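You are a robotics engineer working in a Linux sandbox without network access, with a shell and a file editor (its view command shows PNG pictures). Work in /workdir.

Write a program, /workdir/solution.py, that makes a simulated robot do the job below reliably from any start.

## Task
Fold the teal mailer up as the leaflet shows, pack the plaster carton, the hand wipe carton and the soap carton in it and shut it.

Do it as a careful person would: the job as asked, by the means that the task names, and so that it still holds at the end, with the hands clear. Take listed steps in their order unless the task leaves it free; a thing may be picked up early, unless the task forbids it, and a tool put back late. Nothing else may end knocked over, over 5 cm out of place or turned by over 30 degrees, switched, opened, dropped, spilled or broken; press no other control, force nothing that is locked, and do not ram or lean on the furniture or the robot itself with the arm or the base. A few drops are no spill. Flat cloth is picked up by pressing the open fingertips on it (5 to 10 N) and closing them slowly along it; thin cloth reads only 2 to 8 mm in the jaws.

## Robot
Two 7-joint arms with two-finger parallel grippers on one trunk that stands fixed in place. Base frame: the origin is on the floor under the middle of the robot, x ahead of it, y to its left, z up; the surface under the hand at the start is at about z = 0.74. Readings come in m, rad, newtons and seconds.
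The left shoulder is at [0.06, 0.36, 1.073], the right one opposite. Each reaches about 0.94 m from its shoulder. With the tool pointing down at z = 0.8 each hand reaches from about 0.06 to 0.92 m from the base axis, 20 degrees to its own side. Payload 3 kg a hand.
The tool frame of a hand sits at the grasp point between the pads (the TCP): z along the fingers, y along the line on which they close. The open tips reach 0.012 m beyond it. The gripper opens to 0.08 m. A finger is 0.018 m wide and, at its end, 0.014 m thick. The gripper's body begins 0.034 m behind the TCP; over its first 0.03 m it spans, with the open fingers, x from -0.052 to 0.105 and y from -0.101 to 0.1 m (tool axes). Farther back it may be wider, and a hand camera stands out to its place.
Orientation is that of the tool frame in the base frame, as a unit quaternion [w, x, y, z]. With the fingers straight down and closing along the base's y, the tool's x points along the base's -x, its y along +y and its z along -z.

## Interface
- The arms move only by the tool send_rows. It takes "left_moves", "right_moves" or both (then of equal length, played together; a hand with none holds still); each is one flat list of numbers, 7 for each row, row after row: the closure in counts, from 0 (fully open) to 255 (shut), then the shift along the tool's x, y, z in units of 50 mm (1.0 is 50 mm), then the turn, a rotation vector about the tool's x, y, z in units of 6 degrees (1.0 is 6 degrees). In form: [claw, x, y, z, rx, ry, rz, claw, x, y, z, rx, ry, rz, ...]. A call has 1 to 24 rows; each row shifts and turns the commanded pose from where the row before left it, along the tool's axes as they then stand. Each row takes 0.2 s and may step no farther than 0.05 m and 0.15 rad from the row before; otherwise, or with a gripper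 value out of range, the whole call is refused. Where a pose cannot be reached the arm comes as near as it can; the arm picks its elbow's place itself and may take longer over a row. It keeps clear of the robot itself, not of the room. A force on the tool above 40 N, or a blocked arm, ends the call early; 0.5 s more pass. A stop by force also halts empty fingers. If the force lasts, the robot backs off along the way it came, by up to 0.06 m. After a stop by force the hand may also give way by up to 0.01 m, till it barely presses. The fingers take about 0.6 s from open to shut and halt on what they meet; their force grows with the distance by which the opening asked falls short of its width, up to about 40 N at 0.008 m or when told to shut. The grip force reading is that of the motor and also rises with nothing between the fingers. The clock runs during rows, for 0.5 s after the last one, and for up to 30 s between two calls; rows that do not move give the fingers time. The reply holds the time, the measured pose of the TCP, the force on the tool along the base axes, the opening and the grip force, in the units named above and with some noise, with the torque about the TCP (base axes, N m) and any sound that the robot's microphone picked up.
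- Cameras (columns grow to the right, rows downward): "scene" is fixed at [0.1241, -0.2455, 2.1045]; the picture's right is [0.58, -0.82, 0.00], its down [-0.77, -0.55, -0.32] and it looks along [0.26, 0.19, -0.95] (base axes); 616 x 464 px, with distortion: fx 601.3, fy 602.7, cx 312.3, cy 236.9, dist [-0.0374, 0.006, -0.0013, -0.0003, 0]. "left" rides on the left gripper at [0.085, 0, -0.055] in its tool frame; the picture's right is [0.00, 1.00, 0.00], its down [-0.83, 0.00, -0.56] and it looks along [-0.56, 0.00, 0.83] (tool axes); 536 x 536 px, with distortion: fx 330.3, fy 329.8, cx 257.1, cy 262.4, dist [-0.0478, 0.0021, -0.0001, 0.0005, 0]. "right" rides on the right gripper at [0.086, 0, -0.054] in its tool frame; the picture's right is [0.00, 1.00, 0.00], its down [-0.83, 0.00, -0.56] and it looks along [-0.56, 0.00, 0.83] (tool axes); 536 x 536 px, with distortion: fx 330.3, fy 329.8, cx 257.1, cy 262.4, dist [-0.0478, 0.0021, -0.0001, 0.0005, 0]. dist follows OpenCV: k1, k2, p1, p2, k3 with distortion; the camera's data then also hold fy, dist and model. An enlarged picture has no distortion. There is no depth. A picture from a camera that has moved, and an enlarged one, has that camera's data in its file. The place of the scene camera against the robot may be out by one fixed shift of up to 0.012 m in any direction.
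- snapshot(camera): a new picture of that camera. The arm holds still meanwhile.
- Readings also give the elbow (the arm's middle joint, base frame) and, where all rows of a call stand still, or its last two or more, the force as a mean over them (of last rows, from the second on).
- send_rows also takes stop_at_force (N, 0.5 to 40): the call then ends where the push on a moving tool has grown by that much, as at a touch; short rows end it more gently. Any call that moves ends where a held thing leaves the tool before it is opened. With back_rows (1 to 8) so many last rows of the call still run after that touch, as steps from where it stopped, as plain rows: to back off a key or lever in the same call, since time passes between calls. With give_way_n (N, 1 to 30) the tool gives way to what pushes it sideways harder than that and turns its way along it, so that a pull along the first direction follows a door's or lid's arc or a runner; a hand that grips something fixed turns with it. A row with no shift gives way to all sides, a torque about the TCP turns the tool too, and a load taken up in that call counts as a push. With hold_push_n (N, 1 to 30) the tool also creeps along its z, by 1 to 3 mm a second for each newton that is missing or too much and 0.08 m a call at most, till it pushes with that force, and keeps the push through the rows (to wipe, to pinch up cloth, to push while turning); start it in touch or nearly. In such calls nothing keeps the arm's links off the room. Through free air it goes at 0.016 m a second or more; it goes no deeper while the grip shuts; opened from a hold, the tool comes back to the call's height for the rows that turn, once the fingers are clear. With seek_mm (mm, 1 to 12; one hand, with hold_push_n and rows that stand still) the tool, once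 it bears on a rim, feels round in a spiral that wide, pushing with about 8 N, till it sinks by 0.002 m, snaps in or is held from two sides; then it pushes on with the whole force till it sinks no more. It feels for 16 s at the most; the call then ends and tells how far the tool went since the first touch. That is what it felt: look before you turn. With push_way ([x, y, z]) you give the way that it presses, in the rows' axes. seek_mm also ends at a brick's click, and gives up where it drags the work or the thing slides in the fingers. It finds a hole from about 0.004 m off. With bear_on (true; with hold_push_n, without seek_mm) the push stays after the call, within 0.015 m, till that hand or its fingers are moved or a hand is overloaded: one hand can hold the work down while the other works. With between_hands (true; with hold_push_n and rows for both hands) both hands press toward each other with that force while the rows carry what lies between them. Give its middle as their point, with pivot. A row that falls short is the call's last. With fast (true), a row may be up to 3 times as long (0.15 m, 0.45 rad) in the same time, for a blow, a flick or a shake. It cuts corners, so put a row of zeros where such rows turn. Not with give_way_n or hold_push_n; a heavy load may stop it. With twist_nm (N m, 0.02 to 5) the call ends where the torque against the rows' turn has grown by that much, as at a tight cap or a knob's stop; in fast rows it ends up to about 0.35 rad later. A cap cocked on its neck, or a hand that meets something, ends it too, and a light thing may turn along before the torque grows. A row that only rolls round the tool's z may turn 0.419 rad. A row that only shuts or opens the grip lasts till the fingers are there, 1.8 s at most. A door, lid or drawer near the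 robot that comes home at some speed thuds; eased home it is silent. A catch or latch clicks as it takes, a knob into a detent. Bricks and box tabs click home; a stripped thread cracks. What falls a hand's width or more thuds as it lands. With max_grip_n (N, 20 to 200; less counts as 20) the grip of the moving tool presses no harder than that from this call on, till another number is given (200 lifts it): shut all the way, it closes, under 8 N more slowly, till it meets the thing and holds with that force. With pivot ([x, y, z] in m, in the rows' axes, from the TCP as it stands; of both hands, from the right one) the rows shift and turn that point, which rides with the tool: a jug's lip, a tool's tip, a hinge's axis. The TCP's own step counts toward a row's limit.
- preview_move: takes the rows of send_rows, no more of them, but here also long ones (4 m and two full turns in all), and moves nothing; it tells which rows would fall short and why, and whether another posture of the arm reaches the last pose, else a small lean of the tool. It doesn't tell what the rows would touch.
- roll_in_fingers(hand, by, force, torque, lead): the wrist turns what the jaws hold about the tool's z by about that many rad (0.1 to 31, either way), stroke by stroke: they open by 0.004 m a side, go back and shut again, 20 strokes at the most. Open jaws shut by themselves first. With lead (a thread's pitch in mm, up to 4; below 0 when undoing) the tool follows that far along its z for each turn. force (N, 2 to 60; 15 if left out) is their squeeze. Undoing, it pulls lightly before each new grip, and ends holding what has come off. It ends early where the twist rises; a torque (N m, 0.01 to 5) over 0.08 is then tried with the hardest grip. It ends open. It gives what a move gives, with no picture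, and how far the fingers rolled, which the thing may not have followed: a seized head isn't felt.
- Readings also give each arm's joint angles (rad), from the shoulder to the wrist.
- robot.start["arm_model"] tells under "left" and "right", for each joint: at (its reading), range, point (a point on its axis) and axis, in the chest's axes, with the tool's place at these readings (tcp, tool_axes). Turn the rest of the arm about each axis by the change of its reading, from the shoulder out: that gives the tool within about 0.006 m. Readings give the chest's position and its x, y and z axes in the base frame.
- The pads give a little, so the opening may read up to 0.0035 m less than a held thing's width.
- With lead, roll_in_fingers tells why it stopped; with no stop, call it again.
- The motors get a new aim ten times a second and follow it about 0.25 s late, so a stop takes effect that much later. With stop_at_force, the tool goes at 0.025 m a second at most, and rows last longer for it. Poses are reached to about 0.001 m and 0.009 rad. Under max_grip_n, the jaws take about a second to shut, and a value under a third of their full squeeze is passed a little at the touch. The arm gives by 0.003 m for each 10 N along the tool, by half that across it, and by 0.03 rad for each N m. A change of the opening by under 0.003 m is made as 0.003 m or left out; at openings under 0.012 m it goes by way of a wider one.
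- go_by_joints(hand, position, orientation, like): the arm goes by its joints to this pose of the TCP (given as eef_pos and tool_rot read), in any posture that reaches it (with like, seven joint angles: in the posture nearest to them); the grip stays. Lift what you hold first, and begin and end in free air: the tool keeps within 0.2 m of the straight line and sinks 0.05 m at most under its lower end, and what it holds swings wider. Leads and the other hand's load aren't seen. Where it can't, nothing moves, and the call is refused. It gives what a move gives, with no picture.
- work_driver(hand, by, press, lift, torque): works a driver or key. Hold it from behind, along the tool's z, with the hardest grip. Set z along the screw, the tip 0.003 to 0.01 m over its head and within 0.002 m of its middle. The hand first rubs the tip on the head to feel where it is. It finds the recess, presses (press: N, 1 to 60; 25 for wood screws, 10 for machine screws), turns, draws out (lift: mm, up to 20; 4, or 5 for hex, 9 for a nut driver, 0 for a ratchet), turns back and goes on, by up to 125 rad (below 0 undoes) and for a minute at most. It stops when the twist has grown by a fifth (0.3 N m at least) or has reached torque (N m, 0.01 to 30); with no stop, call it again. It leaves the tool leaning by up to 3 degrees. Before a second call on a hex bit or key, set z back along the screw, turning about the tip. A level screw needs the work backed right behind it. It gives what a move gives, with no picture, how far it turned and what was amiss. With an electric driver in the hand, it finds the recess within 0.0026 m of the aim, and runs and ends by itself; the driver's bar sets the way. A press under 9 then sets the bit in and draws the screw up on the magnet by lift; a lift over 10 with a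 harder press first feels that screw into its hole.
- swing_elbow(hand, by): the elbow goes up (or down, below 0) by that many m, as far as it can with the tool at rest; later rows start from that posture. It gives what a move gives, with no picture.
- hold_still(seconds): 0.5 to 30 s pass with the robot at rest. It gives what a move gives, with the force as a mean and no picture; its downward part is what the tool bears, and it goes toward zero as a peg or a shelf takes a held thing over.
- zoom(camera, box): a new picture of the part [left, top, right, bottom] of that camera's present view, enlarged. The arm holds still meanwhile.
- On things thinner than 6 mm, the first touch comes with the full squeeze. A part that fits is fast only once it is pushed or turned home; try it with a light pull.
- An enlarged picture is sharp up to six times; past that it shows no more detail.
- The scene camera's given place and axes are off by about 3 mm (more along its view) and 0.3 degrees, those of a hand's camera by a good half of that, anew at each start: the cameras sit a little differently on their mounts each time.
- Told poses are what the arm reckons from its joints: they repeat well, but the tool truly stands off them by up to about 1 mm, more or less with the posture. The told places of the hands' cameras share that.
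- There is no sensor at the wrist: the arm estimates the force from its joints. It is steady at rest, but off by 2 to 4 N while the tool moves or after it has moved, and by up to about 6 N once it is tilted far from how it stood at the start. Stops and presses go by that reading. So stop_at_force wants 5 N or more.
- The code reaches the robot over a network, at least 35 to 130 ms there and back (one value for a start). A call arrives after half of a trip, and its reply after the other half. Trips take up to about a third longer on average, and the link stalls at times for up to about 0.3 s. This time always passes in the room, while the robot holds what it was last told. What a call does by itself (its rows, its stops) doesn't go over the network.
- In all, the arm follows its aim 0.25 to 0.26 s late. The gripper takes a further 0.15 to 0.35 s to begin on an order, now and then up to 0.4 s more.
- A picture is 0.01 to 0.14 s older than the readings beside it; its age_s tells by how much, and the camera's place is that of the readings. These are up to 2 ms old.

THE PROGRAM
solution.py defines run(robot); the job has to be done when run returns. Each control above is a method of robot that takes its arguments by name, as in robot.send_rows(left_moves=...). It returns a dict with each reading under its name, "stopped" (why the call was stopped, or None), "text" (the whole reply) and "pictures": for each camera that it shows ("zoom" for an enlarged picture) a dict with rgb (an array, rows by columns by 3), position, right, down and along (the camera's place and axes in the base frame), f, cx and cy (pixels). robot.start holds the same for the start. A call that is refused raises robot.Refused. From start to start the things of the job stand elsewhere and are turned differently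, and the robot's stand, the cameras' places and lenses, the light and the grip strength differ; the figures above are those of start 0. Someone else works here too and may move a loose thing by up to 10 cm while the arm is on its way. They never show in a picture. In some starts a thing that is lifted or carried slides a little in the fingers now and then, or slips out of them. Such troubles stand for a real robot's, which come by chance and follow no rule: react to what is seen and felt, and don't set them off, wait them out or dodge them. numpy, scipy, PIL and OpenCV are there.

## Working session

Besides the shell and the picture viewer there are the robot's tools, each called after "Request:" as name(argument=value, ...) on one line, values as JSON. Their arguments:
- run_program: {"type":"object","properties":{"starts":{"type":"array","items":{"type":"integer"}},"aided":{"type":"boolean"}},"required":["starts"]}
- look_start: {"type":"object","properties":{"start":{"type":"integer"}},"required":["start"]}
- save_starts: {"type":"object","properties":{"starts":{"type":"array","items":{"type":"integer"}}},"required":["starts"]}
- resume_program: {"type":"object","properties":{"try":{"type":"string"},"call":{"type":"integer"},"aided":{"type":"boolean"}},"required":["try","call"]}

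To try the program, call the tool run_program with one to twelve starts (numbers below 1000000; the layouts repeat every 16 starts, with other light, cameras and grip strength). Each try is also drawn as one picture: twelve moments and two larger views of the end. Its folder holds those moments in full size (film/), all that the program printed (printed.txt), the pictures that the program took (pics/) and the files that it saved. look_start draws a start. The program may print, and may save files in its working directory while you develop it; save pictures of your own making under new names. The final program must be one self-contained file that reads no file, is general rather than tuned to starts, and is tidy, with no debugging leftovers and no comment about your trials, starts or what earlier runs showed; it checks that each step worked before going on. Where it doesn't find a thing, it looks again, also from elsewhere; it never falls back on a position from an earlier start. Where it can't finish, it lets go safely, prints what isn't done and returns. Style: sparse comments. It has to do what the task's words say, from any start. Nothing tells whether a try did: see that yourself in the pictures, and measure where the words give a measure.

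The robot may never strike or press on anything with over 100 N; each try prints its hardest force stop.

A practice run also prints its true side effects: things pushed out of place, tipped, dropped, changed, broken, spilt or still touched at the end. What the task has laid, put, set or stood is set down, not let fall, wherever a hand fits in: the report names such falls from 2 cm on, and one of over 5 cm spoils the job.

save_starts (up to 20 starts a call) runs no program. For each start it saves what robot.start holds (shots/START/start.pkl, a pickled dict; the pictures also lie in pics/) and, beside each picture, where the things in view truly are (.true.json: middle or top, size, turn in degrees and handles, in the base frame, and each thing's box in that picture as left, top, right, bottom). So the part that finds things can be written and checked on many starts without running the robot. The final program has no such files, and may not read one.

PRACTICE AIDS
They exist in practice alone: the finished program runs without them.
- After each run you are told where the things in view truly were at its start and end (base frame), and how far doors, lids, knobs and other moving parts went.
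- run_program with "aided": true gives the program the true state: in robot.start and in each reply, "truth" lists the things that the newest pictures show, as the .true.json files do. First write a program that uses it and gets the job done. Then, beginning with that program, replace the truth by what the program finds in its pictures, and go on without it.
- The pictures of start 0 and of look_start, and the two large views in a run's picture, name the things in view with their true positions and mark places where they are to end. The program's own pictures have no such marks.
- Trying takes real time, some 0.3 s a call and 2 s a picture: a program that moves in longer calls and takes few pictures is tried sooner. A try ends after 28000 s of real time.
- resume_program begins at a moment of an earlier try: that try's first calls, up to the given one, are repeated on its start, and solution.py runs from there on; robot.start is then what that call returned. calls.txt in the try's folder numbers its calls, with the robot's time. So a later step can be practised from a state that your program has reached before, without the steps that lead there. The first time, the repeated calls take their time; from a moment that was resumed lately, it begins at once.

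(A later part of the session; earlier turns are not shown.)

Request:
run_program(starts=[7001,7003,7006,7007,7009,7011,7012,7013])

```text
start 7001: the program ran to its end; ended at 887 s after 418 calls; force stops 0; side effects: none; picture: runs/102_start7001/film.png
truly, at the start (base frame, m): teal mailer middle [0.554, 0.095, 0.741], turned 179.0 degrees; plaster carton middle [0.367, -0.261, 0.748], turned -8.0 degrees; teal mailer inside top [0.554, 0.091, 0.743], turned 179.0 degrees; hand wipe carton middle [0.59, -0.272, 0.748], turned 105.0 degrees; soap carton middle [0.417, 0.295, 0.748], turned 47.0 degrees; teal mailer front wall middle [0.555, 0.183, 0.741], turned to 0.0 degrees (shut 90.0, open 0.0); teal mailer left front ear middle [0.679, 0.18, 0.741], turned to -0.0 degrees (shut 90.0, open 0.0); teal mailer left lid wing middle [0.662, -0.082, 0.741], turned to 0.0 degrees (shut 90.0, open 0.0); teal mailer tuck flap middle [0.55, -0.162, 0.741], turned to -0.0 degrees (shut 90.0, open 0.0); teal mailer right front ear middle [0.432, 0.184, 0.741], turned to -0.0 degrees (shut 90.0, open 0.0); teal mailer lid middle [0.551, -0.079, 0.741], turned to -0.0 degrees (shut 90.0, open 0.0); mailer leaflet middle [0.871, -0.017, 0.873], turned -91.0 degrees; teal mailer left outer wall middle [0.684, 0.093, 0.741], turned to -0.0 degrees (shut 90.0, open 0.0); teal mailer left back ear middle [0.676, 0.006, 0.741], turned to 0.0 degrees (shut 90.0, open 0.0); teal mailer right outer wall middle [0.424, 0.097, 0.741], turned to -0.0 degrees (shut 90.0, open 0.0); teal mailer left wall top middle [0.716, 0.092, 0.741], turned to 0.0 degrees (shut 90.0, open 0.0)
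truly, at the end (base frame, m): teal mailer middle [0.511, -0.029, 0.741], turned -18.0 degrees; teal mailer left wall top middle [0.418, 0.002, 0.8], turned to 89.2 degrees (shut 90.0, open 0.0); teal mailer lid middle [0.511, -0.029, 0.798], turned to 90.3 degrees (shut 90.0, open 0.0); teal mailer front wall middle [0.492, -0.085, 0.77], turned to 89.1 degrees (shut 90.0, open 0.0); teal mailer tuck flap middle [0.493, -0.083, 0.771], turned to 89.3 degrees (shut 90.0, open 0.0); teal mailer back wall middle [0.529, 0.026, 0.771], turned to 91.2 degrees (shut 90.0, open 0.0); teal mailer right wall top middle [0.603, -0.06, 0.8], turned to 87.9 degrees (shut 90.0, open 0.0); teal mailer left back ear middle [0.428, 0.033, 0.769], turned to 89.5 degrees (shut 90.0, open 0.0); teal mailer left lid wing middle [0.426, -0.001, 0.777], turned to 91.6 degrees (shut 90.0, open 0.0); teal mailer left inner wall middle [0.422, 0.001, 0.771], turned to 90.1 degrees (shut 90.0, open 0.0); teal mailer left outer wall middle [0.415, 0.003, 0.771], turned to 89.5 degrees (shut 90.0, open 0.0); teal mailer right lid wing middle [0.596, -0.058, 0.777], turned to 88.9 degrees (shut 90.0, open 0.0); teal mailer right inner wall middle [0.6, -0.059, 0.771], turned to 91.4 degrees (shut 90.0, open 0.0); teal mailer right outer wall middle [0.607, -0.061, 0.771], turned to 89.5 degrees (shut 90.0, open 0.0); mailer leaflet middle [0.872, -0.017, 0.873], turned -92.0 degrees
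truly, parts that move: teal mailer front wall turns from 90 (shut) to 0 (open) degrees: 0 at the start, 0 to 146.9 on the way, 89.1 at the end; teal mailer left front ear turns from 90 (shut) to 0 (open) degrees: -0 at the start, -27.9 to 147.7 on the way, 89.5 at the end; teal mailer left lid wing turns from 90 (shut) to 0 (open) degrees: 0 at the start, 0 to 155 on the way, 91.6 at the end; teal mailer tuck flap turns from 90 (shut) to 0 (open) degrees: -0 at the start, -0 to 116.2 on the way, 89.3 at the end; teal mailer right front ear turns from 90 (shut) to 0 (open) degrees: -0 at the start, -27.9 to 152.3 on the way, 89.5 at the end; teal mailer lid turns from 90 (shut) to 0 (open) degrees: -0 at the start, -47.3 to 90.3 on the way, 90.3 at the end; teal mailer left outer wall turns from 90 (shut) to 0 (open) degrees: -0 at the start, -0 to 90.4 on the way, 89.5 at the end; teal mailer left back ear turns from 90 (shut) to 0 (open) degrees: 0 at the start, 0 to 150.2 on the way, 89.5 at the end
done

start 7003: the program ran to its end; ended at 779 s after 385 calls; force stops 0; side effects: none; picture: runs/102_start7003/film.png
truly, at the start (base frame, m): teal mailer middle [0.522, 0.083, 0.741], turned -87.0 degrees; plaster carton middle [0.392, -0.173, 0.748], turned -124.0 degrees; teal mailer inside top [0.526, 0.083, 0.743], turned -87.0 degrees; hand wipe carton middle [0.565, -0.212, 0.748], turned 16.0 degrees; soap carton middle [0.4, 0.323, 0.748], turned 144.0 degrees; teal mailer left inner wall middle [0.511, 0.277, 0.741], turned to 0.0 degrees (shut 90.0, open 0.0); teal mailer left wall top middle [0.513, 0.245, 0.741], turned to 0.0 degrees (shut 90.0, open 0.0); teal mailer left outer wall middle [0.514, 0.212, 0.741], turned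 to -0.0 degrees (shut 90.0, open 0.0); teal mailer left back ear middle [0.601, 0.211, 0.741], turned to 0.0 degrees (shut 90.0, open 0.0); teal mailer left front ear middle [0.428, 0.201, 0.741], turned to -0.0 degrees (shut 90.0, open 0.0); teal mailer left lid wing middle [0.691, 0.203, 0.741], turned to 0.0 degrees (shut 90.0, open 0.0); teal mailer back wall middle [0.61, 0.088, 0.741], turned to -0.0 degrees (shut 90.0, open 0.0); teal mailer front wall middle [0.434, 0.078, 0.741], turned to 0.0 degrees (shut 90.0, open 0.0); teal mailer right inner wall middle [0.533, -0.111, 0.741], turned to 0.0 degrees (shut 90.0, open 0.0); teal mailer right wall top middle [0.531, -0.079, 0.741], turned to 0.0 degrees (shut 90.0, open 0.0); teal mailer right outer wall middle [0.529, -0.047, 0.741], turned to -0.0 degrees (shut 90.0, open 0.0)
truly, at the end (base frame, m): teal mailer middle [0.513, -0.026, 0.741], turned -18.0 degrees; teal mailer left wall top middle [0.42, 0.005, 0.8], turned to 89.5 degrees (shut 90.0, open 0.0); teal mailer lid middle [0.513, -0.026, 0.798], turned to 90.7 degrees (shut 90.0, open 0.0); teal mailer front wall middle [0.494, -0.083, 0.77], turned to 89.3 degrees (shut 90.0, open 0.0); teal mailer tuck flap middle [0.495, -0.08, 0.77], turned to 88.9 degrees (shut 90.0, open 0.0); teal mailer back wall middle [0.531, 0.029, 0.771], turned to 91.0 degrees (shut 90.0, open 0.0); teal mailer right wall top middle [0.606, -0.057, 0.8], turned to 87.3 degrees (shut 90.0, open 0.0); teal mailer left back ear middle [0.43, 0.035, 0.769], turned to 89.5 degrees (shut 90.0, open 0.0); teal mailer left lid wing middle [0.428, 0.002, 0.776], turned to 90.8 degrees (shut 90.0, open 0.0); teal mailer left inner wall middle [0.424, 0.003, 0.771],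 turned to 89.8 degrees (shut 90.0, open 0.0); teal mailer left outer wall middle [0.417, 0.006, 0.771], turned to 89.5 degrees (shut 90.0, open 0.0); teal mailer right lid wing middle [0.597, -0.054, 0.776], turned to 91.7 degrees (shut 90.0, open 0.0); teal mailer right inner wall middle [0.602, -0.056, 0.771], turned to 92.0 degrees (shut 90.0, open 0.0); teal mailer right outer wall middle [0.609, -0.058, 0.771], turned to 89.5 degrees (shut 90.0, open 0.0)
truly, parts that move: teal mailer left inner wall turns from 90 (shut) to 0 (open) degrees: 0 at the start, 0 to 108.2 on the way, 89.8 at the end; teal mailer left wall top turns from 90 (shut) to 0 (open) degrees: 0 at the start, -0.1 to 99.3 on the way, 89.5 at the end; teal mailer left outer wall turns from 90 (shut) to 0 (open) degrees: -0 at the start, -0 to 90.5 on the way, 89.5 at the end; teal mailer left back ear turns from 90 (shut) to 0 (open) degrees: 0 at the start, 0 to 150.6 on the way, 89.5 at the end; teal mailer left front ear turns from 90 (shut) to 0 (open) degrees: -0 at the start, -32.7 to 148.7 on the way, 89.5 at the end; teal mailer left lid wing turns from 90 (shut) to 0 (open) degrees: 0 at the start, 0 to 153.7 on the way, 90.8 at the end; teal mailer back wall turns from 90 (shut) to 0 (open) degrees: -0 at the start, -0.3 to 132 on the way, 91 at the end; teal mailer front wall turns from 90 (shut) to 0 (open) degrees: 0 at the start, 0 to 148 on the way, 89.3 at the end
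done

start 7006: the program ran to its end; ended at 828 s after 409 calls; force stops 0; side effects: none; picture: runs/102_start7006/film.png
truly, at the start (base frame, m): teal mailer middle [0.499, 0.003, 0.741], turned -126.0 degrees; plaster carton middle [0.698, -0.302, 0.748], turned -149.0 degrees; teal mailer inside top [0.502, 0.001, 0.743], turned -126.0 degrees; hand wipe carton middle [0.509, -0.393, 0.748], turned 152.0 degrees; soap carton middle [0.516, 0.302, 0.748], turned -92.0 degrees; teal mailer left inner wall middle [0.613, 0.16, 0.741], turned to 0.0 degrees (shut 90.0, open 0.0); teal mailer left wall top middle [0.594, 0.134, 0.741], turned to 0.0 degrees (shut 90.0, open 0.0); teal mailer left outer wall middle [0.575, 0.108, 0.741], turned to -0.0 degrees (shut 90.0, open 0.0); teal mailer left back ear middle [0.641, 0.052, 0.741], turned to 0.0 degrees (shut 90.0, open 0.0); teal mailer left front ear middle [0.501, 0.154, 0.741], turned to -0.0 degrees (shut 90.0, open 0.0); teal mailer right lid wing middle [0.575, -0.19, 0.741], turned to 0.0 degrees (shut 90.0, open 0.0); teal mailer left lid wing middle [0.706, -0.011, 0.741], turned to 0.0 degrees (shut 90.0, open 0.0); teal mailer back wall middle [0.57, -0.049, 0.741], turned to -0.0 degrees (shut 90.0, open 0.0); teal mailer front wall middle [0.428, 0.055, 0.741], turned to 0.0 degrees (shut 90.0, open 0.0); teal mailer right back ear middle [0.496, -0.148, 0.741], turned to 0.0 degrees (shut 90.0, open 0.0); teal mailer lid middle [0.639, -0.1, 0.741], turned to -0.0 degrees (shut 90.0, open 0.0)
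truly, at the end (base frame, m): teal mailer middle [0.51, -0.032, 0.741], turned -18.0 degrees; teal mailer left wall top middle [0.417, -0.001, 0.8], turned to 88.6 degrees (shut 90.0, open 0.0); teal mailer lid middle [0.51, -0.031, 0.797], turned to 91.1 degrees (shut 90.0, open 0.0); teal mailer front wall middle [0.491, -0.088, 0.77], turned to 89.2 degrees (shut 90.0, open 0.0); teal mailer tuck flap middle [0.492, -0.085, 0.769], turned to 88.5 degrees (shut 90.0, open 0.0); teal mailer back wall middle [0.529, 0.024, 0.771], turned to 91.2 degrees (shut 90.0, open 0.0); teal mailer right wall top middle [0.603, -0.063, 0.8], turned to 88.5 degrees (shut 90.0, open 0.0); teal mailer left back ear middle [0.428, 0.03, 0.769], turned to 89.5 degrees (shut 90.0, open 0.0); teal mailer left lid wing middle [0.426, -0.004, 0.776], turned to 90.8 degrees (shut 90.0, open 0.0); teal mailer left inner wall middle [0.421, -0.002, 0.771], turned to 90.6 degrees (shut 90.0, open 0.0); teal mailer left outer wall middle [0.414, 0.0, 0.771], turned to 89.5 degrees (shut 90.0, open 0.0); teal mailer right lid wing middle [0.594, -0.06, 0.776], turned to 92.3 degrees (shut 90.0, open 0.0); teal mailer right inner wall middle [0.599, -0.061, 0.771], turned to 90.8 degrees (shut 90.0, open 0.0); teal mailer right outer wall middle [0.606, -0.064, 0.771], turned to 89.5 degrees (shut 90.0, open 0.0)
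truly, parts that move: teal mailer left inner wall turns from 90 (shut) to 0 (open) degrees: 0 at the start, 0 to 106.1 on the way, 90.6 at the end; teal mailer left wall top turns from 90 (shut) to 0 (open) degrees: 0 at the start, -0.2 to 99.3 on the way, 88.6 at the end; teal mailer left outer wall turns from 90 (shut) to 0 (open) degrees: -0 at the start, -0 to 90.4 on the way, 89.5 at the end; teal mailer left back ear turns from 90 (shut) to 0 (open) degrees: 0 at the start, 0 to 146.6 on the way, 89.5 at the end; teal mailer left front ear turns from 90 (shut) to 0 (open) degrees: -0 at the start, -27.9 to 150.9 on the way, 89.5 at the end; teal mailer right lid wing turns from 90 (shut) to 0 (open) degrees: 0 at the start, 0 to 156.3 on the way, 92.3 at the end; teal mailer left lid wing turns from 90 (shut) to 0 (open) degrees: 0 at the start, 0 to 153.8 on the way, 90.8 at the end; teal mailer back wall turns from 90 (shut) to 0 (open) degrees: -0 at the start, -0.4 to 131.5 on the way, 91.2 at the end
done

start 7007: the program ran to its end; ended at 127 s after 71 calls; force stops 0; side effects: none; picture: runs/102_start7007/film.png
truly, at the start (base frame, m): teal mailer middle [0.655, 0.027, 0.741], turned 85.0 degrees; plaster carton middle [0.376, -0.29, 0.748], turned -79.0 degrees; teal mailer inside top [0.651, 0.027, 0.743], turned 85.0 degrees; hand wipe carton middle [0.555, -0.274, 0.748], turned -132.0 degrees; soap carton middle [0.409, 0.231, 0.748], turned 110.0 degrees; teal mailer left lid wing middle [0.47, -0.068, 0.741], turned to 0.0 degrees (shut 90.0, open 0.0); teal mailer right back ear middle [0.581, 0.158, 0.741], turned to 0.0 degrees (shut 90.0, open 0.0); teal mailer left back ear middle [0.558, -0.089, 0.741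], turned to 0.0 degrees (shut 90.0, open 0.0); teal mailer right outer wall middle [0.667, 0.156, 0.741], turned to -0.0 degrees (shut 90.0, open 0.0); teal mailer left inner wall middle [0.638, -0.167, 0.741], turned to 0.0 degrees (shut 90.0, open 0.0); teal mailer right wall top middle [0.67, 0.188, 0.741], turned to 0.0 degrees (shut 90.0, open 0.0); teal mailer right lid wing middle [0.491, 0.153, 0.741], turned to 0.0 degrees (shut 90.0, open 0.0); teal mailer right inner wall middle [0.673, 0.22, 0.741], turned to 0.0 degrees (shut 90.0, open 0.0); teal mailer left wall top middle [0.64, -0.135, 0.741], turned to 0.0 degrees (shut 90.0, open 0.0); teal mailer back wall middle [0.568, 0.035, 0.741], turned to -0.0 degrees (shut 90.0, open 0.0); teal mailer left outer wall middle [0.643, -0.103, 0.741], turned to -0.0 degrees (shut 90.0, open 0.0)
truly, at the end (base frame, m): teal mailer middle [0.509, -0.135, 0.742], turned 6.0 degrees; plaster carton middle [0.391, -0.421, 0.748], turned -180.0 degrees; teal mailer inside top [0.508, -0.131, 0.743], turned 6.0 degrees; hand wipe carton middle [0.691, -0.376, 0.748], turned 180.0 degrees; soap carton middle [0.409, 0.231, 0.748], turned 110.0 degrees; teal mailer left front ear middle [0.394, -0.234, 0.742], turned to 0.1 degrees (shut 90.0, open 0.0); teal mailer left inner wall middle [0.315, -0.155, 0.742], turned to 0.1 degrees (shut 90.0, open 0.0); teal mailer left wall top middle [0.347, -0.152, 0.742], turned to -0.1 degrees (shut 90.0, open 0.0); teal mailer left outer wall middle [0.379, -0.148, 0.742], turned to 0.0 degrees (shut 90.0, open 0.0); teal mailer left back ear middle [0.377, -0.061, 0.742], turned to 0.0 degrees (shut 90.0, open 0.0); teal mailer front wall middle [0.517, -0.223, 0.742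], turned to 0.0 degrees (shut 90.0, open 0.0); teal mailer back wall middle [0.5, -0.048, 0.742], turned to -0.0 degrees (shut 90.0, open 0.0); teal mailer left lid wing middle [0.381, 0.028, 0.742], turned to 0.0 degrees (shut 90.0, open 0.0); teal mailer right back ear middle [0.623, -0.037, 0.742], turned to 0.0 degrees (shut 90.0, open 0.0); teal mailer right wall top middle [0.67, -0.119, 0.742], turned to -0.1 degrees (shut 90.0, open 0.0); teal mailer right inner wall middle [0.702, -0.116, 0.742], turned to 0.1 degrees (shut 90.0, open 0.0)
truly, parts that move: teal mailer left lid wing turns from 90 (shut) to 0 (open) degrees: 0 at the start, 0 to 0 on the way, 0 at the end; teal mailer right back ear turns from 90 (shut) to 0 (open) degrees: 0 at the start, 0 to 0.1 on the way, 0 at the end; teal mailer left back ear turns from 90 (shut) to 0 (open) degrees: 0 at the start, 0 to 0 on the way, 0 at the end; teal mailer right outer wall turns from 90 (shut) to 0 (open) degrees: -0 at the start, -0 to -0 on the way, 0 at the end; teal mailer left inner wall turns from 90 (shut) to 0 (open) degrees: 0 at the start, 0 to 0.1 on the way, 0.1 at the end; teal mailer right wall top turns from 90 (shut) to 0 (open) degrees: 0 at the start, -0.1 to 0 on the way, -0.1 at the end; teal mailer right lid wing turns from 90 (shut) to 0 (open) degrees: 0 at the start, 0 to 0 on the way, 0 at the end; teal mailer right inner wall turns from 90 (shut) to 0 (open) degrees: 0 at the start, 0 to 0.1 on the way, 0.1 at the end
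moving the blank: the right hand fell short
while letting go: the right hand fell short
trouble: the right hand fell short
while letting go: the right hand fell short
trouble: the right hand fell short
while letting go: the right hand fell short
trouble: the right hand fell short
while letting go: the right hand fell short
not done: laying the blank ready, folding the front and back walls up, folding the ears in, rolling the side walls over, packing the cartons, folding the wings in, shutting the lid

start 7009: the program ran to its end; ended at 863 s after 408 calls; force stops 1, the hardest at 40 N; side effects: none; picture: runs/102_start7009/film.png
truly, at the start (base frame, m): teal mailer middle [0.543, -0.048, 0.741], turned 116.0 degrees; plaster carton middle [0.426, -0.449, 0.748], turned -25.0 degrees; teal mailer inside top [0.539, -0.05, 0.743], turned 116.0 degrees; hand wipe carton middle [0.558, -0.341, 0.748], turned 172.0 degrees; soap carton middle [0.393, 0.213, 0.748], turned -142.0 degrees; teal mailer right back ear middle [0.411, 0.026, 0.741], turned to 0.0 degrees (shut 90.0, open 0.0); teal mailer right outer wall middle [0.487, 0.069, 0.741], turned to -0.0 degrees (shut 90.0, open 0.0); teal mailer right wall top middle [0.473, 0.098, 0.741], turned to 0.0 degrees (shut 90.0, open 0.0); teal mailer right inner wall middle [0.459, 0.127, 0.741], turned to 0.0 degrees (shut 90.0, open 0.0); teal mailer right lid wing middle [0.337, -0.024, 0.741], turned to 0.0 degrees (shut 90.0, open 0.0); teal mailer back wall middle [0.464, -0.086, 0.741], turned to -0.0 degrees (shut 90.0, open 0.0); teal mailer lid middle [0.386, -0.124, 0.741], turned to -0.0 degrees (shut 90.0, open 0.0); teal mailer right front ear middle [0.568, 0.101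, 0.741], turned to -0.0 degrees (shut 90.0, open 0.0); teal mailer front wall middle [0.622, -0.01, 0.741], turned to 0.0 degrees (shut 90.0, open 0.0); teal mailer tuck flap middle [0.311, -0.16, 0.741], turned to -0.0 degrees (shut 90.0, open 0.0); teal mailer left lid wing middle [0.433, -0.224, 0.741], turned to 0.0 degrees (shut 90.0, open 0.0)
truly, at the end (base frame, m): teal mailer middle [0.513, -0.03, 0.741], turned -19.0 degrees; teal mailer left wall top middle [0.421, 0.003, 0.8], turned to 88.4 degrees (shut 90.0, open 0.0); teal mailer lid middle [0.513, -0.029, 0.797], turned to 91.3 degrees (shut 90.0, open 0.0); teal mailer front wall middle [0.493, -0.086, 0.77], turned to 89.3 degrees (shut 90.0, open 0.0); teal mailer tuck flap middle [0.494, -0.083, 0.769], turned to 88.3 degrees (shut 90.0, open 0.0); teal mailer back wall middle [0.532, 0.025, 0.771], turned to 91.0 degrees (shut 90.0, open 0.0); teal mailer right wall top middle [0.605, -0.062, 0.8], turned to 88.7 degrees (shut 90.0, open 0.0); teal mailer left back ear middle [0.432, 0.033, 0.769], turned to 89.5 degrees (shut 90.0, open 0.0); teal mailer left lid wing middle [0.429, 0.0, 0.776], turned to 92.2 degrees (shut 90.0, open 0.0); teal mailer left inner wall middle [0.424, 0.001, 0.771], turned to 90.9 degrees (shut 90.0, open 0.0); teal mailer left outer wall middle [0.418, 0.004, 0.771], turned to 89.5 degrees (shut 90.0, open 0.0); teal mailer right lid wing middle [0.596, -0.059, 0.776], turned to 93.0 degrees (shut 90.0, open 0.0); teal mailer right inner wall middle [0.601, -0.061, 0.771], turned to 90.6 degrees (shut 90.0, open 0.0); teal mailer right outer wall middle [0.608, -0.063, 0.771], turned to 89.5 degrees (shut 90.0, open 0.0); mailer leaflet middle [0.863, -0.039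, 0.873], turned -92.0 degrees
truly, parts that move: teal mailer right back ear turns from 90 (shut) to 0 (open) degrees: 0 at the start, 0 to 144.9 on the way, 89.5 at the end; teal mailer right outer wall turns from 90 (shut) to 0 (open) degrees: -0 at the start, -0 to 90.4 on the way, 89.5 at the end; teal mailer right wall top turns from 90 (shut) to 0 (open) degrees: 0 at the start, -0.1 to 95 on the way, 88.7 at the end; teal mailer right inner wall turns from 90 (shut) to 0 (open) degrees: 0 at the start, 0 to 110.9 on the way, 90.6 at the end; teal mailer right lid wing turns from 90 (shut) to 0 (open) degrees: 0 at the start, 0 to 157.7 on the way, 93 at the end; teal mailer back wall turns from 90 (shut) to 0 (open) degrees: -0 at the start, -0.2 to 132.4 on the way, 91 at the end; teal mailer lid turns from 90 (shut) to 0 (open) degrees: -0 at the start, -46.5 to 91.3 on the way, 91.3 at the end; teal mailer right front ear turns from 90 (shut) to 0 (open) degrees: -0 at the start, -31.4 to 149.7 on the way, 89.5 at the end
done

start 7011: the program ran to its end; ended at 805 s after 406 calls; force stops 0; side effects: none; picture: runs/102_start7011/film.png
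truly, at the start (base frame, m): teal mailer middle [0.466, -0.084, 0.741], turned -95.0 degrees; plaster carton middle [0.374, -0.377, 0.748], turned -62.0 degrees; teal mailer inside top [0.47, -0.084, 0.743], turned -95.0 degrees; hand wipe carton middle [0.607, -0.408, 0.748], turned 44.0 degrees; soap carton middle [0.61, 0.153, 0.748], turned -102.0 degrees; teal mailer right inner wall middle [0.448, -0.277, 0.741], turned to 0.0 degrees (shut 90.0, open 0.0); teal mailer left back ear middle [0.564, 0.031, 0.741], turned to 0.0 degrees (shut 90.0, open 0.0); teal mailer left lid wing middle [0.651, 0.01, 0.741], turned to 0.0 degrees (shut 90.0, open 0.0); teal mailer right wall top middle [0.451, -0.245, 0.741], turned to 0.0 degrees (shut 90.0, open 0.0); teal mailer left outer wall middle [0.478, 0.046, 0.741], turned to -0.0 degrees (shut 90.0, open 0.0); teal mailer back wall middle [0.554, -0.092, 0.741], turned to -0.0 degrees (shut 90.0, open 0.0); teal mailer left wall top middle [0.481, 0.078, 0.741], turned to 0.0 degrees (shut 90.0, open 0.0); teal mailer right outer wall middle [0.454, -0.213, 0.741], turned to -0.0 degrees (shut 90.0, open 0.0); teal mailer lid middle [0.64, -0.1, 0.741], turned to -0.0 degrees (shut 90.0, open 0.0); teal mailer left inner wall middle [0.484, 0.11, 0.741], turned to 0.0 degrees (shut 90.0, open 0.0); teal mailer right back ear middle [0.541, -0.215, 0.741], turned to 0.0 degrees (shut 90.0, open 0.0)
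truly, at the end (base frame, m): teal mailer middle [0.508, -0.03, 0.741], turned -19.0 degrees; teal mailer left wall top middle [0.415, 0.002, 0.8], turned to 90.0 degrees (shut 90.0, open 0.0); teal mailer lid middle [0.508, -0.029, 0.797], turned to 91.1 degrees (shut 90.0, open 0.0); teal mailer front wall middle [0.488, -0.086, 0.77], turned to 89.2 degrees (shut 90.0, open 0.0); teal mailer tuck flap middle [0.489, -0.083, 0.769], turned to 88.5 degrees (shut 90.0, open 0.0); teal mailer right wall top middle [0.6, -0.062, 0.8], turned to 86.6 degrees (shut 90.0, open 0.0); teal mailer back wall middle [0.527, 0.026, 0.771], turned to 91.2 degrees (shut 90.0, open 0.0); teal mailer left back ear middle [0.426, 0.033, 0.769], turned to 89.5 degrees (shut 90.0, open 0.0); teal mailer left lid wing middle [0.424, -0.001, 0.776], turned to 93.5 degrees (shut 90.0, open 0.0); teal mailer left inner wall middle [0.419, 0.001, 0.771], turned to 89.3 degrees (shut 90.0, open 0.0); teal mailer left outer wall middle [0.412, 0.003, 0.771], turned to 89.5 degrees (shut 90.0, open 0.0); teal mailer right lid wing middle [0.591, -0.058, 0.776], turned to 92.7 degrees (shut 90.0, open 0.0); teal mailer right inner wall middle [0.596, -0.06, 0.771], turned to 92.6 degrees (shut 90.0, open 0.0); teal mailer right outer wall middle [0.603, -0.063, 0.771], turned to 89.5 degrees (shut 90.0, open 0.0); mailer leaflet middle [0.881, 0.02, 0.873], turned -86.0 degrees
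truly, parts that move: teal mailer right inner wall turns from 90 (shut) to 0 (open) degrees: 0 at the start, 0 to 111.2 on the way, 92.6 at the end; teal mailer left back ear turns from 90 (shut) to 0 (open) degrees: 0 at the start, -0.1 to 150.8 on the way, 89.5 at the end; teal mailer left lid wing turns from 90 (shut) to 0 (open) degrees: 0 at the start, 0 to 158.4 on the way, 93.5 at the end; teal mailer right wall top turns from 90 (shut) to 0 (open) degrees: 0 at the start, -0.1 to 91.3 on the way, 86.6 at the end; teal mailer left outer wall turns from 90 (shut) to 0 (open) degrees: -0 at the start, -0 to 90.4 on the way, 89.5 at the end; teal mailer back wall turns from 90 (shut) to 0 (open) degrees: -0 at the start, -0.2 to 133.1 on the way, 91.2 at the end; teal mailer left wall top turns from 90 (shut) to 0 (open) degrees: 0 at the start, -0.1 to 99.4 on the way, 90 at the end; teal mailer right outer wall turns from 90 (shut) to 0 (open) degrees: -0 at the start, -0 to 90.4 on the way, 89.5 at the end
done

start 7012: the program ran to its end; ended at 585 s after 255 calls; force stops 0; side effects: none; picture: runs/102_start7012/film.png
truly, at the start (base frame, m): teal mailer middle [0.492, -0.251, 0.741], turned -71.0 degrees; plaster carton middle [0.437, -0.51, 0.748], turned -141.0 degrees; teal mailer inside top [0.496, -0.25, 0.743], turned -71.0 degrees; hand wipe carton middle [0.335, -0.358, 0.748], turned 128.0 degrees; soap carton middle [0.343, 0.065, 0.748], turned 94.0 degrees; teal mailer right front ear middle [0.45, -0.396, 0.741], turned to -0.0 degrees (shut 90.0, open 0.0); teal mailer right inner wall middle [0.555, -0.435, 0.741], turned to 0.0 degrees (shut 90.0, open 0.0); teal mailer right wall top middle [0.545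, -0.405, 0.741], turned to 0.0 degrees (shut 90.0, open 0.0); teal mailer right outer wall middle [0.535, -0.374, 0.741], turned to -0.0 degrees (shut 90.0, open 0.0); teal mailer left back ear middle [0.534, -0.106, 0.741], turned to 0.0 degrees (shut 90.0, open 0.0); teal mailer left lid wing middle [0.622, -0.089, 0.741], turned to 0.0 degrees (shut 90.0, open 0.0); teal mailer left inner wall middle [0.429, -0.068, 0.741], turned to 0.0 degrees (shut 90.0, open 0.0); teal mailer left wall top middle [0.44, -0.098, 0.741], turned to 0.0 degrees (shut 90.0, open 0.0); teal mailer right back ear middle [0.614, -0.34, 0.741], turned to 0.0 degrees (shut 90.0, open 0.0); teal mailer left outer wall middle [0.45, -0.128, 0.741], turned to -0.0 degrees (shut 90.0, open 0.0); teal mailer front wall middle [0.409, -0.28, 0.741], turned to 0.0 degrees (shut 90.0, open 0.0)
truly, at the end (base frame, m): teal mailer middle [0.533, -0.111, 0.741], turned -91.0 degrees; plaster carton middle [0.431, -0.538, 0.748], turned 180.0 degrees; teal mailer inside top [0.537, -0.111, 0.743], turned -91.0 degrees; hand wipe carton middle [0.335, -0.358, 0.748], turned 128.0 degrees; soap carton middle [0.39, 0.16, 0.748], turned -180.0 degrees; teal mailer right lid wing middle [0.658, -0.224, 0.834], turned to 0.1 degrees (shut 90.0, open 0.0); teal mailer left lid wing middle [0.662, -0.002, 0.834], turned to 0.1 degrees (shut 90.0, open 0.0); teal mailer tuck flap middle [0.707, -0.114, 0.897], turned to 31.0 degrees (shut 90.0, open 0.0); teal mailer right inner wall middle [0.53, -0.283, 0.8], turned to 1.4 degrees (shut 90.0, open 0.0); teal mailer lid middle [0.659, -0.113, 0.833], turned to -20.8 degrees (shut 90.0, open 0.0); teal mailer right wall top middle [0.53, -0.26, 0.778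], turned to 5.9 degrees (shut 90.0, open 0.0); teal mailer right back ear middle [0.579, -0.211, 0.778], turned to 84.5 degrees (shut 90.0, open 0.0); teal mailer left back ear middle [0.582, -0.012, 0.778], turned to 86.3 degrees (shut 90.0, open 0.0); teal mailer right front ear middle [0.497, -0.209, 0.771], turned to 86.2 degrees (shut 90.0, open 0.0); teal mailer left front ear middle [0.5, -0.011, 0.771], turned to 86.4 degrees (shut 90.0, open 0.0); teal mailer right outer wall middle [0.531, -0.235, 0.759], turned to 36.6 degrees (shut 90.0, open 0.0)
truly, parts that move: teal mailer right front ear turns from 90 (shut) to 0 (open) degrees: -0 at the start, -28.3 to 149.5 on the way, 86.2 at the end; teal mailer right inner wall turns from 90 (shut) to 0 (open) degrees: 0 at the start, 0 to 6.6 on the way, 1.4 at the end; teal mailer right wall top turns from 90 (shut) to 0 (open) degrees: 0 at the start, -0.1 to 12.6 on the way, 5.9 at the end; teal mailer right outer wall turns from 90 (shut) to 0 (open) degrees: -0 at the start, -0 to 78.9 on the way, 36.6 at the end; teal mailer left back ear turns from 90 (shut) to 0 (open) degrees: 0 at the start, 0 to 149.7 on the way, 86.3 at the end; teal mailer left lid wing turns from 90 (shut) to 0 (open) degrees: 0 at the start, 0 to 0.1 on the way, 0.1 at the end; teal mailer left inner wall turns from 90 (shut) to 0 (open) degrees: 0 at the start, 0 to 0.1 on the way, 0 at the end; teal mailer left wall top turns from 90 (shut) to 0 (open) degrees: 0 at the start, -0.1 to 0 on the way, -0.1 at the end
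locking the right side wall: the left hand fell short
locking the right side wall: the left hand fell short
locking the right side wall: the left hand fell short
trouble: locking the right side wall
locking the right side wall: the left hand fell short
locking the right side wall: the left hand fell short
locking the right side wall: the left hand fell short
trouble: locking the right side wall
locking the right side wall: the left hand fell short
locking the right side wall: the left hand fell short
locking the right side wall: the left hand fell short
trouble: locking the right side wall
not done: rolling the side walls over, packing the cartons, folding the wings in, shutting the lid

start 7013: the program ran to its end; ended at 813 s after 402 calls; force stops 0; side effects: none; picture: runs/102_start7013/film.png
truly, at the start (base frame, m): teal mailer middle [0.537, 0.024, 0.741], turned -98.0 degrees; plaster carton middle [0.382, -0.226, 0.748], turned -114.0 degrees; teal mailer inside top [0.541, 0.023, 0.743], turned -98.0 degrees; hand wipe carton middle [0.522, -0.311, 0.748], turned -146.0 degrees; soap carton middle [0.386, 0.25, 0.748], turned -46.0 degrees; teal mailer right inner wall middle [0.509, -0.168, 0.741], turned to 0.0 degrees (shut 90.0, open 0.0); teal mailer left front ear middle [0.469, 0.158, 0.741], turned to -0.0 degrees (shut 90.0, open 0.0); teal mailer left inner wall middle [0.565, 0.216, 0.741], turned to 0.0 degrees (shut 90.0, open 0.0); teal mailer left wall top middle [0.56, 0.184, 0.741], turned to 0.0 degrees (shut 90.0, open 0.0); teal mailer left outer wall middle [0.555, 0.152, 0.741], turned to -0.0 degrees (shut 90.0, open 0.0); teal mailer right wall top middle [0.514, -0.137, 0.741], turned to 0.0 degrees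 (shut 90.0, open 0.0); teal mailer right outer wall middle [0.518, -0.105, 0.741], turned to -0.0 degrees (shut 90.0, open 0.0); teal mailer left back ear middle [0.64, 0.134, 0.741], turned to 0.0 degrees (shut 90.0, open 0.0); teal mailer right front ear middle [0.433, -0.086, 0.741], turned to -0.0 degrees (shut 90.0, open 0.0); teal mailer front wall middle [0.45, 0.036, 0.741], turned to 0.0 degrees (shut 90.0, open 0.0); teal mailer right back ear middle [0.605, -0.111, 0.741], turned to 0.0 degrees (shut 90.0, open 0.0)
truly, at the end (base frame, m): teal mailer middle [0.507, -0.03, 0.741], turned -19.0 degrees; teal mailer left wall top middle [0.414, 0.002, 0.8], turned to 88.9 degrees (shut 90.0, open 0.0); teal mailer lid middle [0.507, -0.03, 0.798], turned to 90.1 degrees (shut 90.0, open 0.0); teal mailer tuck flap middle [0.488, -0.083, 0.771], turned to 89.5 degrees (shut 90.0, open 0.0); teal mailer front wall middle [0.487, -0.086, 0.77], turned to 89.2 degrees (shut 90.0, open 0.0); teal mailer back wall middle [0.526, 0.025, 0.771], turned to 91.1 degrees (shut 90.0, open 0.0); teal mailer right wall top middle [0.599, -0.062, 0.8], turned to 87.1 degrees (shut 90.0, open 0.0); teal mailer left back ear middle [0.425, 0.032, 0.769], turned to 89.5 degrees (shut 90.0, open 0.0); teal mailer left lid wing middle [0.422, -0.002, 0.777], turned to 91.9 degrees (shut 90.0, open 0.0); teal mailer left inner wall middle [0.418, 0.0, 0.771], turned to 90.3 degrees (shut 90.0, open 0.0); teal mailer left outer wall middle [0.411, 0.003, 0.771], turned to 89.5 degrees (shut 90.0, open 0.0); teal mailer right lid wing middle [0.59, -0.059, 0.777], turned to 92.3 degrees (shut 90.0, open 0.0); teal mailer right inner wall middle [0.595, -0.061, 0.771], turned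 to 92.2 degrees (shut 90.0, open 0.0); teal mailer right outer wall middle [0.602, -0.063, 0.771], turned to 89.5 degrees (shut 90.0, open 0.0)
truly, parts that move: teal mailer right inner wall turns from 90 (shut) to 0 (open) degrees: 0 at the start, 0 to 109.7 on the way, 92.2 at the end; teal mailer left front ear turns from 90 (shut) to 0 (open) degrees: -0 at the start, -29.4 to 150.7 on the way, 89.5 at the end; teal mailer left inner wall turns from 90 (shut) to 0 (open) degrees: 0 at the start, 0 to 111.7 on the way, 90.3 at the end; teal mailer left wall top turns from 90 (shut) to 0 (open) degrees: 0 at the start, -0.1 to 99.3 on the way, 88.9 at the end; teal mailer left outer wall turns from 90 (shut) to 0 (open) degrees: -0 at the start, -0 to 90.4 on the way, 89.5 at the end; teal mailer right wall top turns from 90 (shut) to 0 (open) degrees: 0 at the start, -0.1 to 95.5 on the way, 87.1 at the end; teal mailer right outer wall turns from 90 (shut) to 0 (open) degrees: -0 at the start, -0 to 90.4 on the way, 89.5 at the end; teal mailer left back ear turns from 90 (shut) to 0 (open) degrees: 0 at the start, 0 to 150.7 on the way, 89.5 at the end
done
```

```bash
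cd /workdir; ls; ls src dev; wc -l src/*.py; ls runs | tail -12
```

```text
__pycache__
data
dev
pics
runs
shots
solution.py
src
start0
tmp
tools_montage.py
dev:
arm.py
b.sh
cal.py
cb.py
cf.py
ch.py
cm.py
d1.py
d2.py
d3.py
dg.py
dry.py
dry2.py
e1.py
e10.py
e11.py
e12.py
e13.py
e14.py
e15.py
e16.py
e17.py
e18.py
e19.py
e2.py
e20.py
e21.py
e22.py
e23.py
e24.py
e25.py
e26.py
e27.py
e28.py
e3.py
e4.py
e5.py
e6.py
e7.py
e8.py
e9.py
ear2.py
ed.py
ev.py
fl.py
geo.py
ib.py
ib2.py
lay.py
lib.py
lk.py
low.py
mk.sh
ops.py
ops2.py
ops3.py
ops4.py
ov.py
p.sh
pk.py
pk2.py
q7.py
rect.py
res.py
room.py
show.py
st.sh
te.py
vt.py
wk.py

src:
a_base.py
b_vision.py
c_poses.py
d_job.py
e_run.py
mk.sh
r_state.py
s1.py
x_exp.py
x_lid.py
x_raw.py
x_slip.py
z_dev.py
  254 src/a_base.py
  391 src/b_vision.py
  142 src/c_poses.py
  666 src/d_job.py
   21 src/e_run.py
    1 src/r_state.py
   14 src/s1.py
   16 src/x_exp.py
   11 src/x_lid.py
    5 src/x_raw.py
    9 src/x_slip.py
   75 src/z_dev.py
 1605 total
098_start2002
099_start6006
100_start6006
101_start6006
102_start7001
102_start7003
102_start7006
102_start7007
102_start7009
102_start7011
102_start7012
102_start7013
```

```bash
cd /workdir; cat src/a_base.py
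```

```text
"""Fold the teal mailer up, pack the three cartons in it and shut it.

Lengths are in mm and angles in degrees; heights count from the table. The mailer's frame has
its origin under the middle of its floor, x along the box and y toward the lid. Side +1 or -1
is the one at +x or -x.
"""
import re

import cv2
import numpy as np
from scipy.optimize import least_squares
from scipy.spatial.transform import Rotation

TABLE = np.array([0.0, 0.0, 740.0])
HANDS = {'left': 1, 'right': -1}
TIP = np.array([9.0, 14.0, 12.3])  # half sizes of the shut fingertips and their reach past the TCP
TRAVEL = 270.0
GRIP_HEIGHT = 20.0
ELBOW_OUT = [-1.5, 0.8, 1.8, 2.4, -0.9, 1.05, 0.9]


class Snag(Exception):
    """A move did not go as planned; the step may be tried again."""


class GiveUp(Exception):
    """A step cannot be finished."""


def sin(a):
    return np.sin(np.radians(a))


def cos(a):
    return np.cos(np.radians(a))


def wrap(a, period=360):
    return (a + period / 2) % period - period / 2


def rx(a):
    return np.array([[1, 0, 0], [0, cos(a), -sin(a)], [0, sin(a), cos(a)]])


def ry(a):
    return np.array([[cos(a), 0, sin(a)], [0, 1, 0], [-sin(a), 0, cos(a)]])


def rz(a):
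    return np.array([[cos(a), -sin(a), 0], [sin(a), cos(a), 0], [0, 0, 1]])


def tool(along, camera):
    """Tool axes with the fingers along one direction and the camera toward another."""
    z = np.array(along, float) / np.linalg.norm(along)
    x = np.array(camera, float) - z * np.dot(camera, z)
    x /= np.linalg.norm(x)
    return np.column_stack([x, np.cross(z, x), z])


def upright(azimuth):
    return tool((0, 0, -1), (cos(azimuth), sin(azimuth), 0))


def raised(pose, by):
    return pose[0] + [0, 0, by], pose[1]


def at_height(pose, z):
    return np.array([pose[0][0], pose[0][1], z]), pose[1]


def halfway(start, end):
    """The pose between two others. The wrists cannot roll the cameras past straight ahead."""
    low, high = sorted((start[1], end[1]), key=lambda axes: axes[2, 2])
    a, b = (np.degrees(np.arctan2(axes[1, 0] + axes[0, 1], axes[0, 0] - axes[1, 1])) % 360 for axes in (low, high))
    half = Rotation.from_rotvec(Rotation.from_matrix(high.T @ low).as_rotvec() / 2).as_matrix()
    return (start[0] + end[0]) / 2, high @ (rz((b - a) / 2) if abs(b - a) > 140 else half)


class Frame:
    """A place and heading on the table."""

    def __init__(self, x, y, yaw, z=0.0):
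        self.origin, self.yaw, self.axes = np.array([x, y, z], float), float(yaw), rz(yaw)

    def point(self, p):
        return self.origin + np.asarray(p, float) @ self.axes.T

    def local(self, p):
        return (np.asarray(p, float) - self.origin) @ self.axes

    def pose(self, p, axes):
        return self.point(p), self.axes @ axes

    def sub(self, x, y, turn=0):
        return Frame(*self.point((x, y, 0))[:2], self.yaw + turn)

    def toward(self, other, part):
        xy = self.origin + part * (other.origin - self.origin)
        return Frame(xy[0], xy[1], self.yaw + part * wrap(other.yaw - self.yaw))


class Arms:
    """Moves the hands along lists of poses and keeps track of what they were told."""

    def __init__(self, robot):
        self.robot, self.reply, self.clicked = robot, robot.start, False
        self.told = {hand: self.pose(hand) for hand in HANDS}
        self.jaws = {hand: self.opening(hand) for hand in HANDS}

    def pose(self, hand):
        w, x, y, z = self.reply[hand + '_tool_rot']
        return 1000 * np.array(self.reply[hand + '_eef_pos']) - TABLE, Rotation.from_quat([x, y, z, w]).as_matrix()

    def force(self, hand):
        return np.array(self.reply[hand + '_contact_force'])

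    def opening(self, hand):
        return 1000 * self.reply[hand + '_opening']

    def call(self, control, **arguments):
        try:
            self.reply = control(**arguments)
        except self.robot.Refused as refusal:
            raise Snag(str(refusal))
        self.clicked |= any('heard' in line and 'click' in line for line in self.reply['text'].splitlines())

    def dwell(self, seconds):
        self.call(self.robot.hold_still, seconds=seconds)

    def rows(self, ways, step):
        """Cut the hands' ways into rows, so that they pass their poses together."""
        ways = {hand: [self.told[hand]] + ([way] if isinstance(way, tuple) else way) for hand, way in ways.items()}
        rows = {hand: [] for hand in ways}
        for leg in range(1, max(map(len, ways.values()))):
            legs = {}
            for hand, way in ways.items():
                (p, axes), (q, goal) = way[min(leg, len(way)) - 1], way[min(leg, len(way) - 1)]
                legs[hand] = p, axes, q - p, Rotation.from_matrix(axes.T @ goal).as_rotvec()
            n = int(max(max(np.linalg.norm(shift) / step, np.linalg.norm(turn) / 0.14)
                        for _, _, shift, turn in legs.values()) - 1e-6) + 1
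            for hand, (p, axes, shift, turn) in legs.items():
                rows[hand] += [(p + shift * k / n, axes @ Rotation.from_rotvec(turn * k / n).as_matrix())
                               for k in range(1, n + 1)]
        return rows

    def send(self, ways, **options):
        for hand, way in ways.items():
            (p, axes), numbers = self.told[hand], []
            for q, goal in way:
                turn = Rotation.from_matrix(axes.T @ goal).as_rotvec(degrees=True)
                numbers += [np.clip(255 * (1 - self.jaws[hand] / 80), 0, 255), *(axes.T @ (q - p) / 50), *(turn / 6)]
                p, axes = q, goal
            options[hand + '_moves'] = [float(n) for n in numbers]
        self.call(self.robot.send_rows, **options)
        self.told.update({hand: way[-1] for hand, way in ways.items()})
        why = self.reply['stopped']
        short = [hand for hand in ways if hand + ' hand out of reach' in self.reply['text']]
        for hand in HANDS:
            if hand in ways and (short or why) or why and 'limit' in why:
                self.told[hand] = self.pose(hand)
        if short:
            raise Snag('the %s hand fell short' % short[0])
        return why

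    def move(self, ways, step=45, jaws=None, wait=0, retries=3, **options):
        """Play a pose or a list of poses for each hand in ways, taking up again after a force stop."""
        ways = self.rows(ways, step)
        for hand, way in ways.items():
            way += way[-1:] * wait
            length = len(way)
            if jaws is not None:
                self.jaws[hand] = jaws[hand] if isinstance(jaws, dict) else jaws
        row = 0
        while row < length:
            idle = {hand: pose for hand, pose in self.told.items() if hand not in ways}
            why = self.send({hand: way[row:row + 24] for hand, way in ways.items()}, **options)
            if not why:
                row += 24
                continue
            retries -= 1
            stop = re.search(r'row (\d+) \((\w+) hand', why)
            # Card that gives way in the jaws is reported as lost, too.
            still_held = stop and 'left the tool' in why and self.opening(stop.group(2)) > 1.5
            if not (still_held or stop and 'limit' in why and retries >= 0):
                raise Snag(why)
            row = max(0, row + int(stop.group(1)) - (1 if still_held else 3))
            for hand, pose in idle.items():
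                if np.linalg.norm(pose[0] - self.told[hand][0]) > 2:
                    self.move({hand: pose}, step=1.5, retries=retries)
            self.move({hand: way[row] for hand, way in ways.items()}, step=3, retries=retries)

    def feel(self, hand, way, step=5):
        """Follow a short way to its end, unless the hand keeps meeting something. Returns whether it got there."""
        return any(not self.send(self.rows({hand: way}, step), stop_at_force=12) for _ in range(3))

    def hop(self, goals, jaws=None):
        """Go up, then set the jaws while going across, then go down."""
        if any(self.told[hand][0][2] < TRAVEL - 1 for hand in goals):
            self.move({hand: at_height(self.told[hand], max(TRAVEL, self.told[hand][0][2])) for hand in goals})
        for hand in goals:
            if np.linalg.norm(self.told[hand][0] - self.pose(hand)[0]) > 2.5:
                self.told[hand] = self.pose(hand)
        tops = {hand: at_height(goal, max(TRAVEL, goal[0][2])) for hand, goal in goals.items()}
        self.move({hand: [halfway(self.told[hand], top), top, goals[hand]] for hand, top in tops.items()}, jaws=jaws)

    def unfold(self, hand, pose):
        """Reach a pose by the joints, with the elbow out to the side."""
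        x, y, z, w = Rotation.from_matrix(pose[1]).as_quat().tolist()
        self.call(self.robot.go_by_joints, hand=hand, position=((pose[0] + TABLE) / 1000).tolist(),
                  orientation=[w, x, y, z], like=ELBOW_OUT)
        self.told[hand] = self.pose(hand) if self.reply['stopped'] else pose

    def elbow(self, hand):
        """How far the elbow stands out to its side and up, from the line between shoulder and wrist."""
        p, axes = self.pose(hand)
        shoulder = np.array([60, 360 * HANDS[hand], 1073]) - TABLE
        up, across, _ = tool(p - 207 * axes[:, 2] - shoulder, (0, 0, 1)).T
        elbow = 1000 * np.array(self.reply[hand + '_elbow']) - TABLE - shoulder
        return -HANDS[hand] * elbow @ across, elbow @ up, up[2]

    def elbows_out(self):
        """The forearms meet when the elbows stand straight up or inward."""
        for hand in HANDS:
            out, up, upright_part = self.elbow(hand)
            if out < 0.15 * up:
                pose = self.told[hand]
                top = at_height(pose, max(TRAVEL + 30, pose[0][2]))
                self.move({hand: top})
                self.unfold(hand, top)
                self.move({hand: pose})
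            elif out < 0.73 * up:
                sink = upright_part * (up - np.hypot(out, up) * cos(50))
                self.call(self.robot.swing_elbow, hand=hand, by=-float(sink) / 1000)

    def let_go(self):
        """Set down what is carried, open the jaws, draw each hand back along its fingers and lift it."""
        for hand in sorted(HANDS, key=self.opening, reverse=True):
            if self.told[hand][0][2] > TRAVEL - 20:
                continue
            try:
                self.dwell(1)
                width = self.opening(hand)
                if width > 35 and self.jaws[hand] == 0:
                    self.feel(hand, at_height(self.told[hand], GRIP_HEIGHT), 10)
                if width > 1.5:
                    self.move({hand: self.told[hand]}, jaws=min(80, width + 12) if width > 35 else 80, wait=3)
                p, axes = self.told[hand]
                back = p - 110 * axes[:, 2], axes
                self.move({hand: [back, at_height(back, max(TRAVEL, back[0][2]))]}, step=15)
            except Snag as snag:
                print('while letting go:', snag)
```

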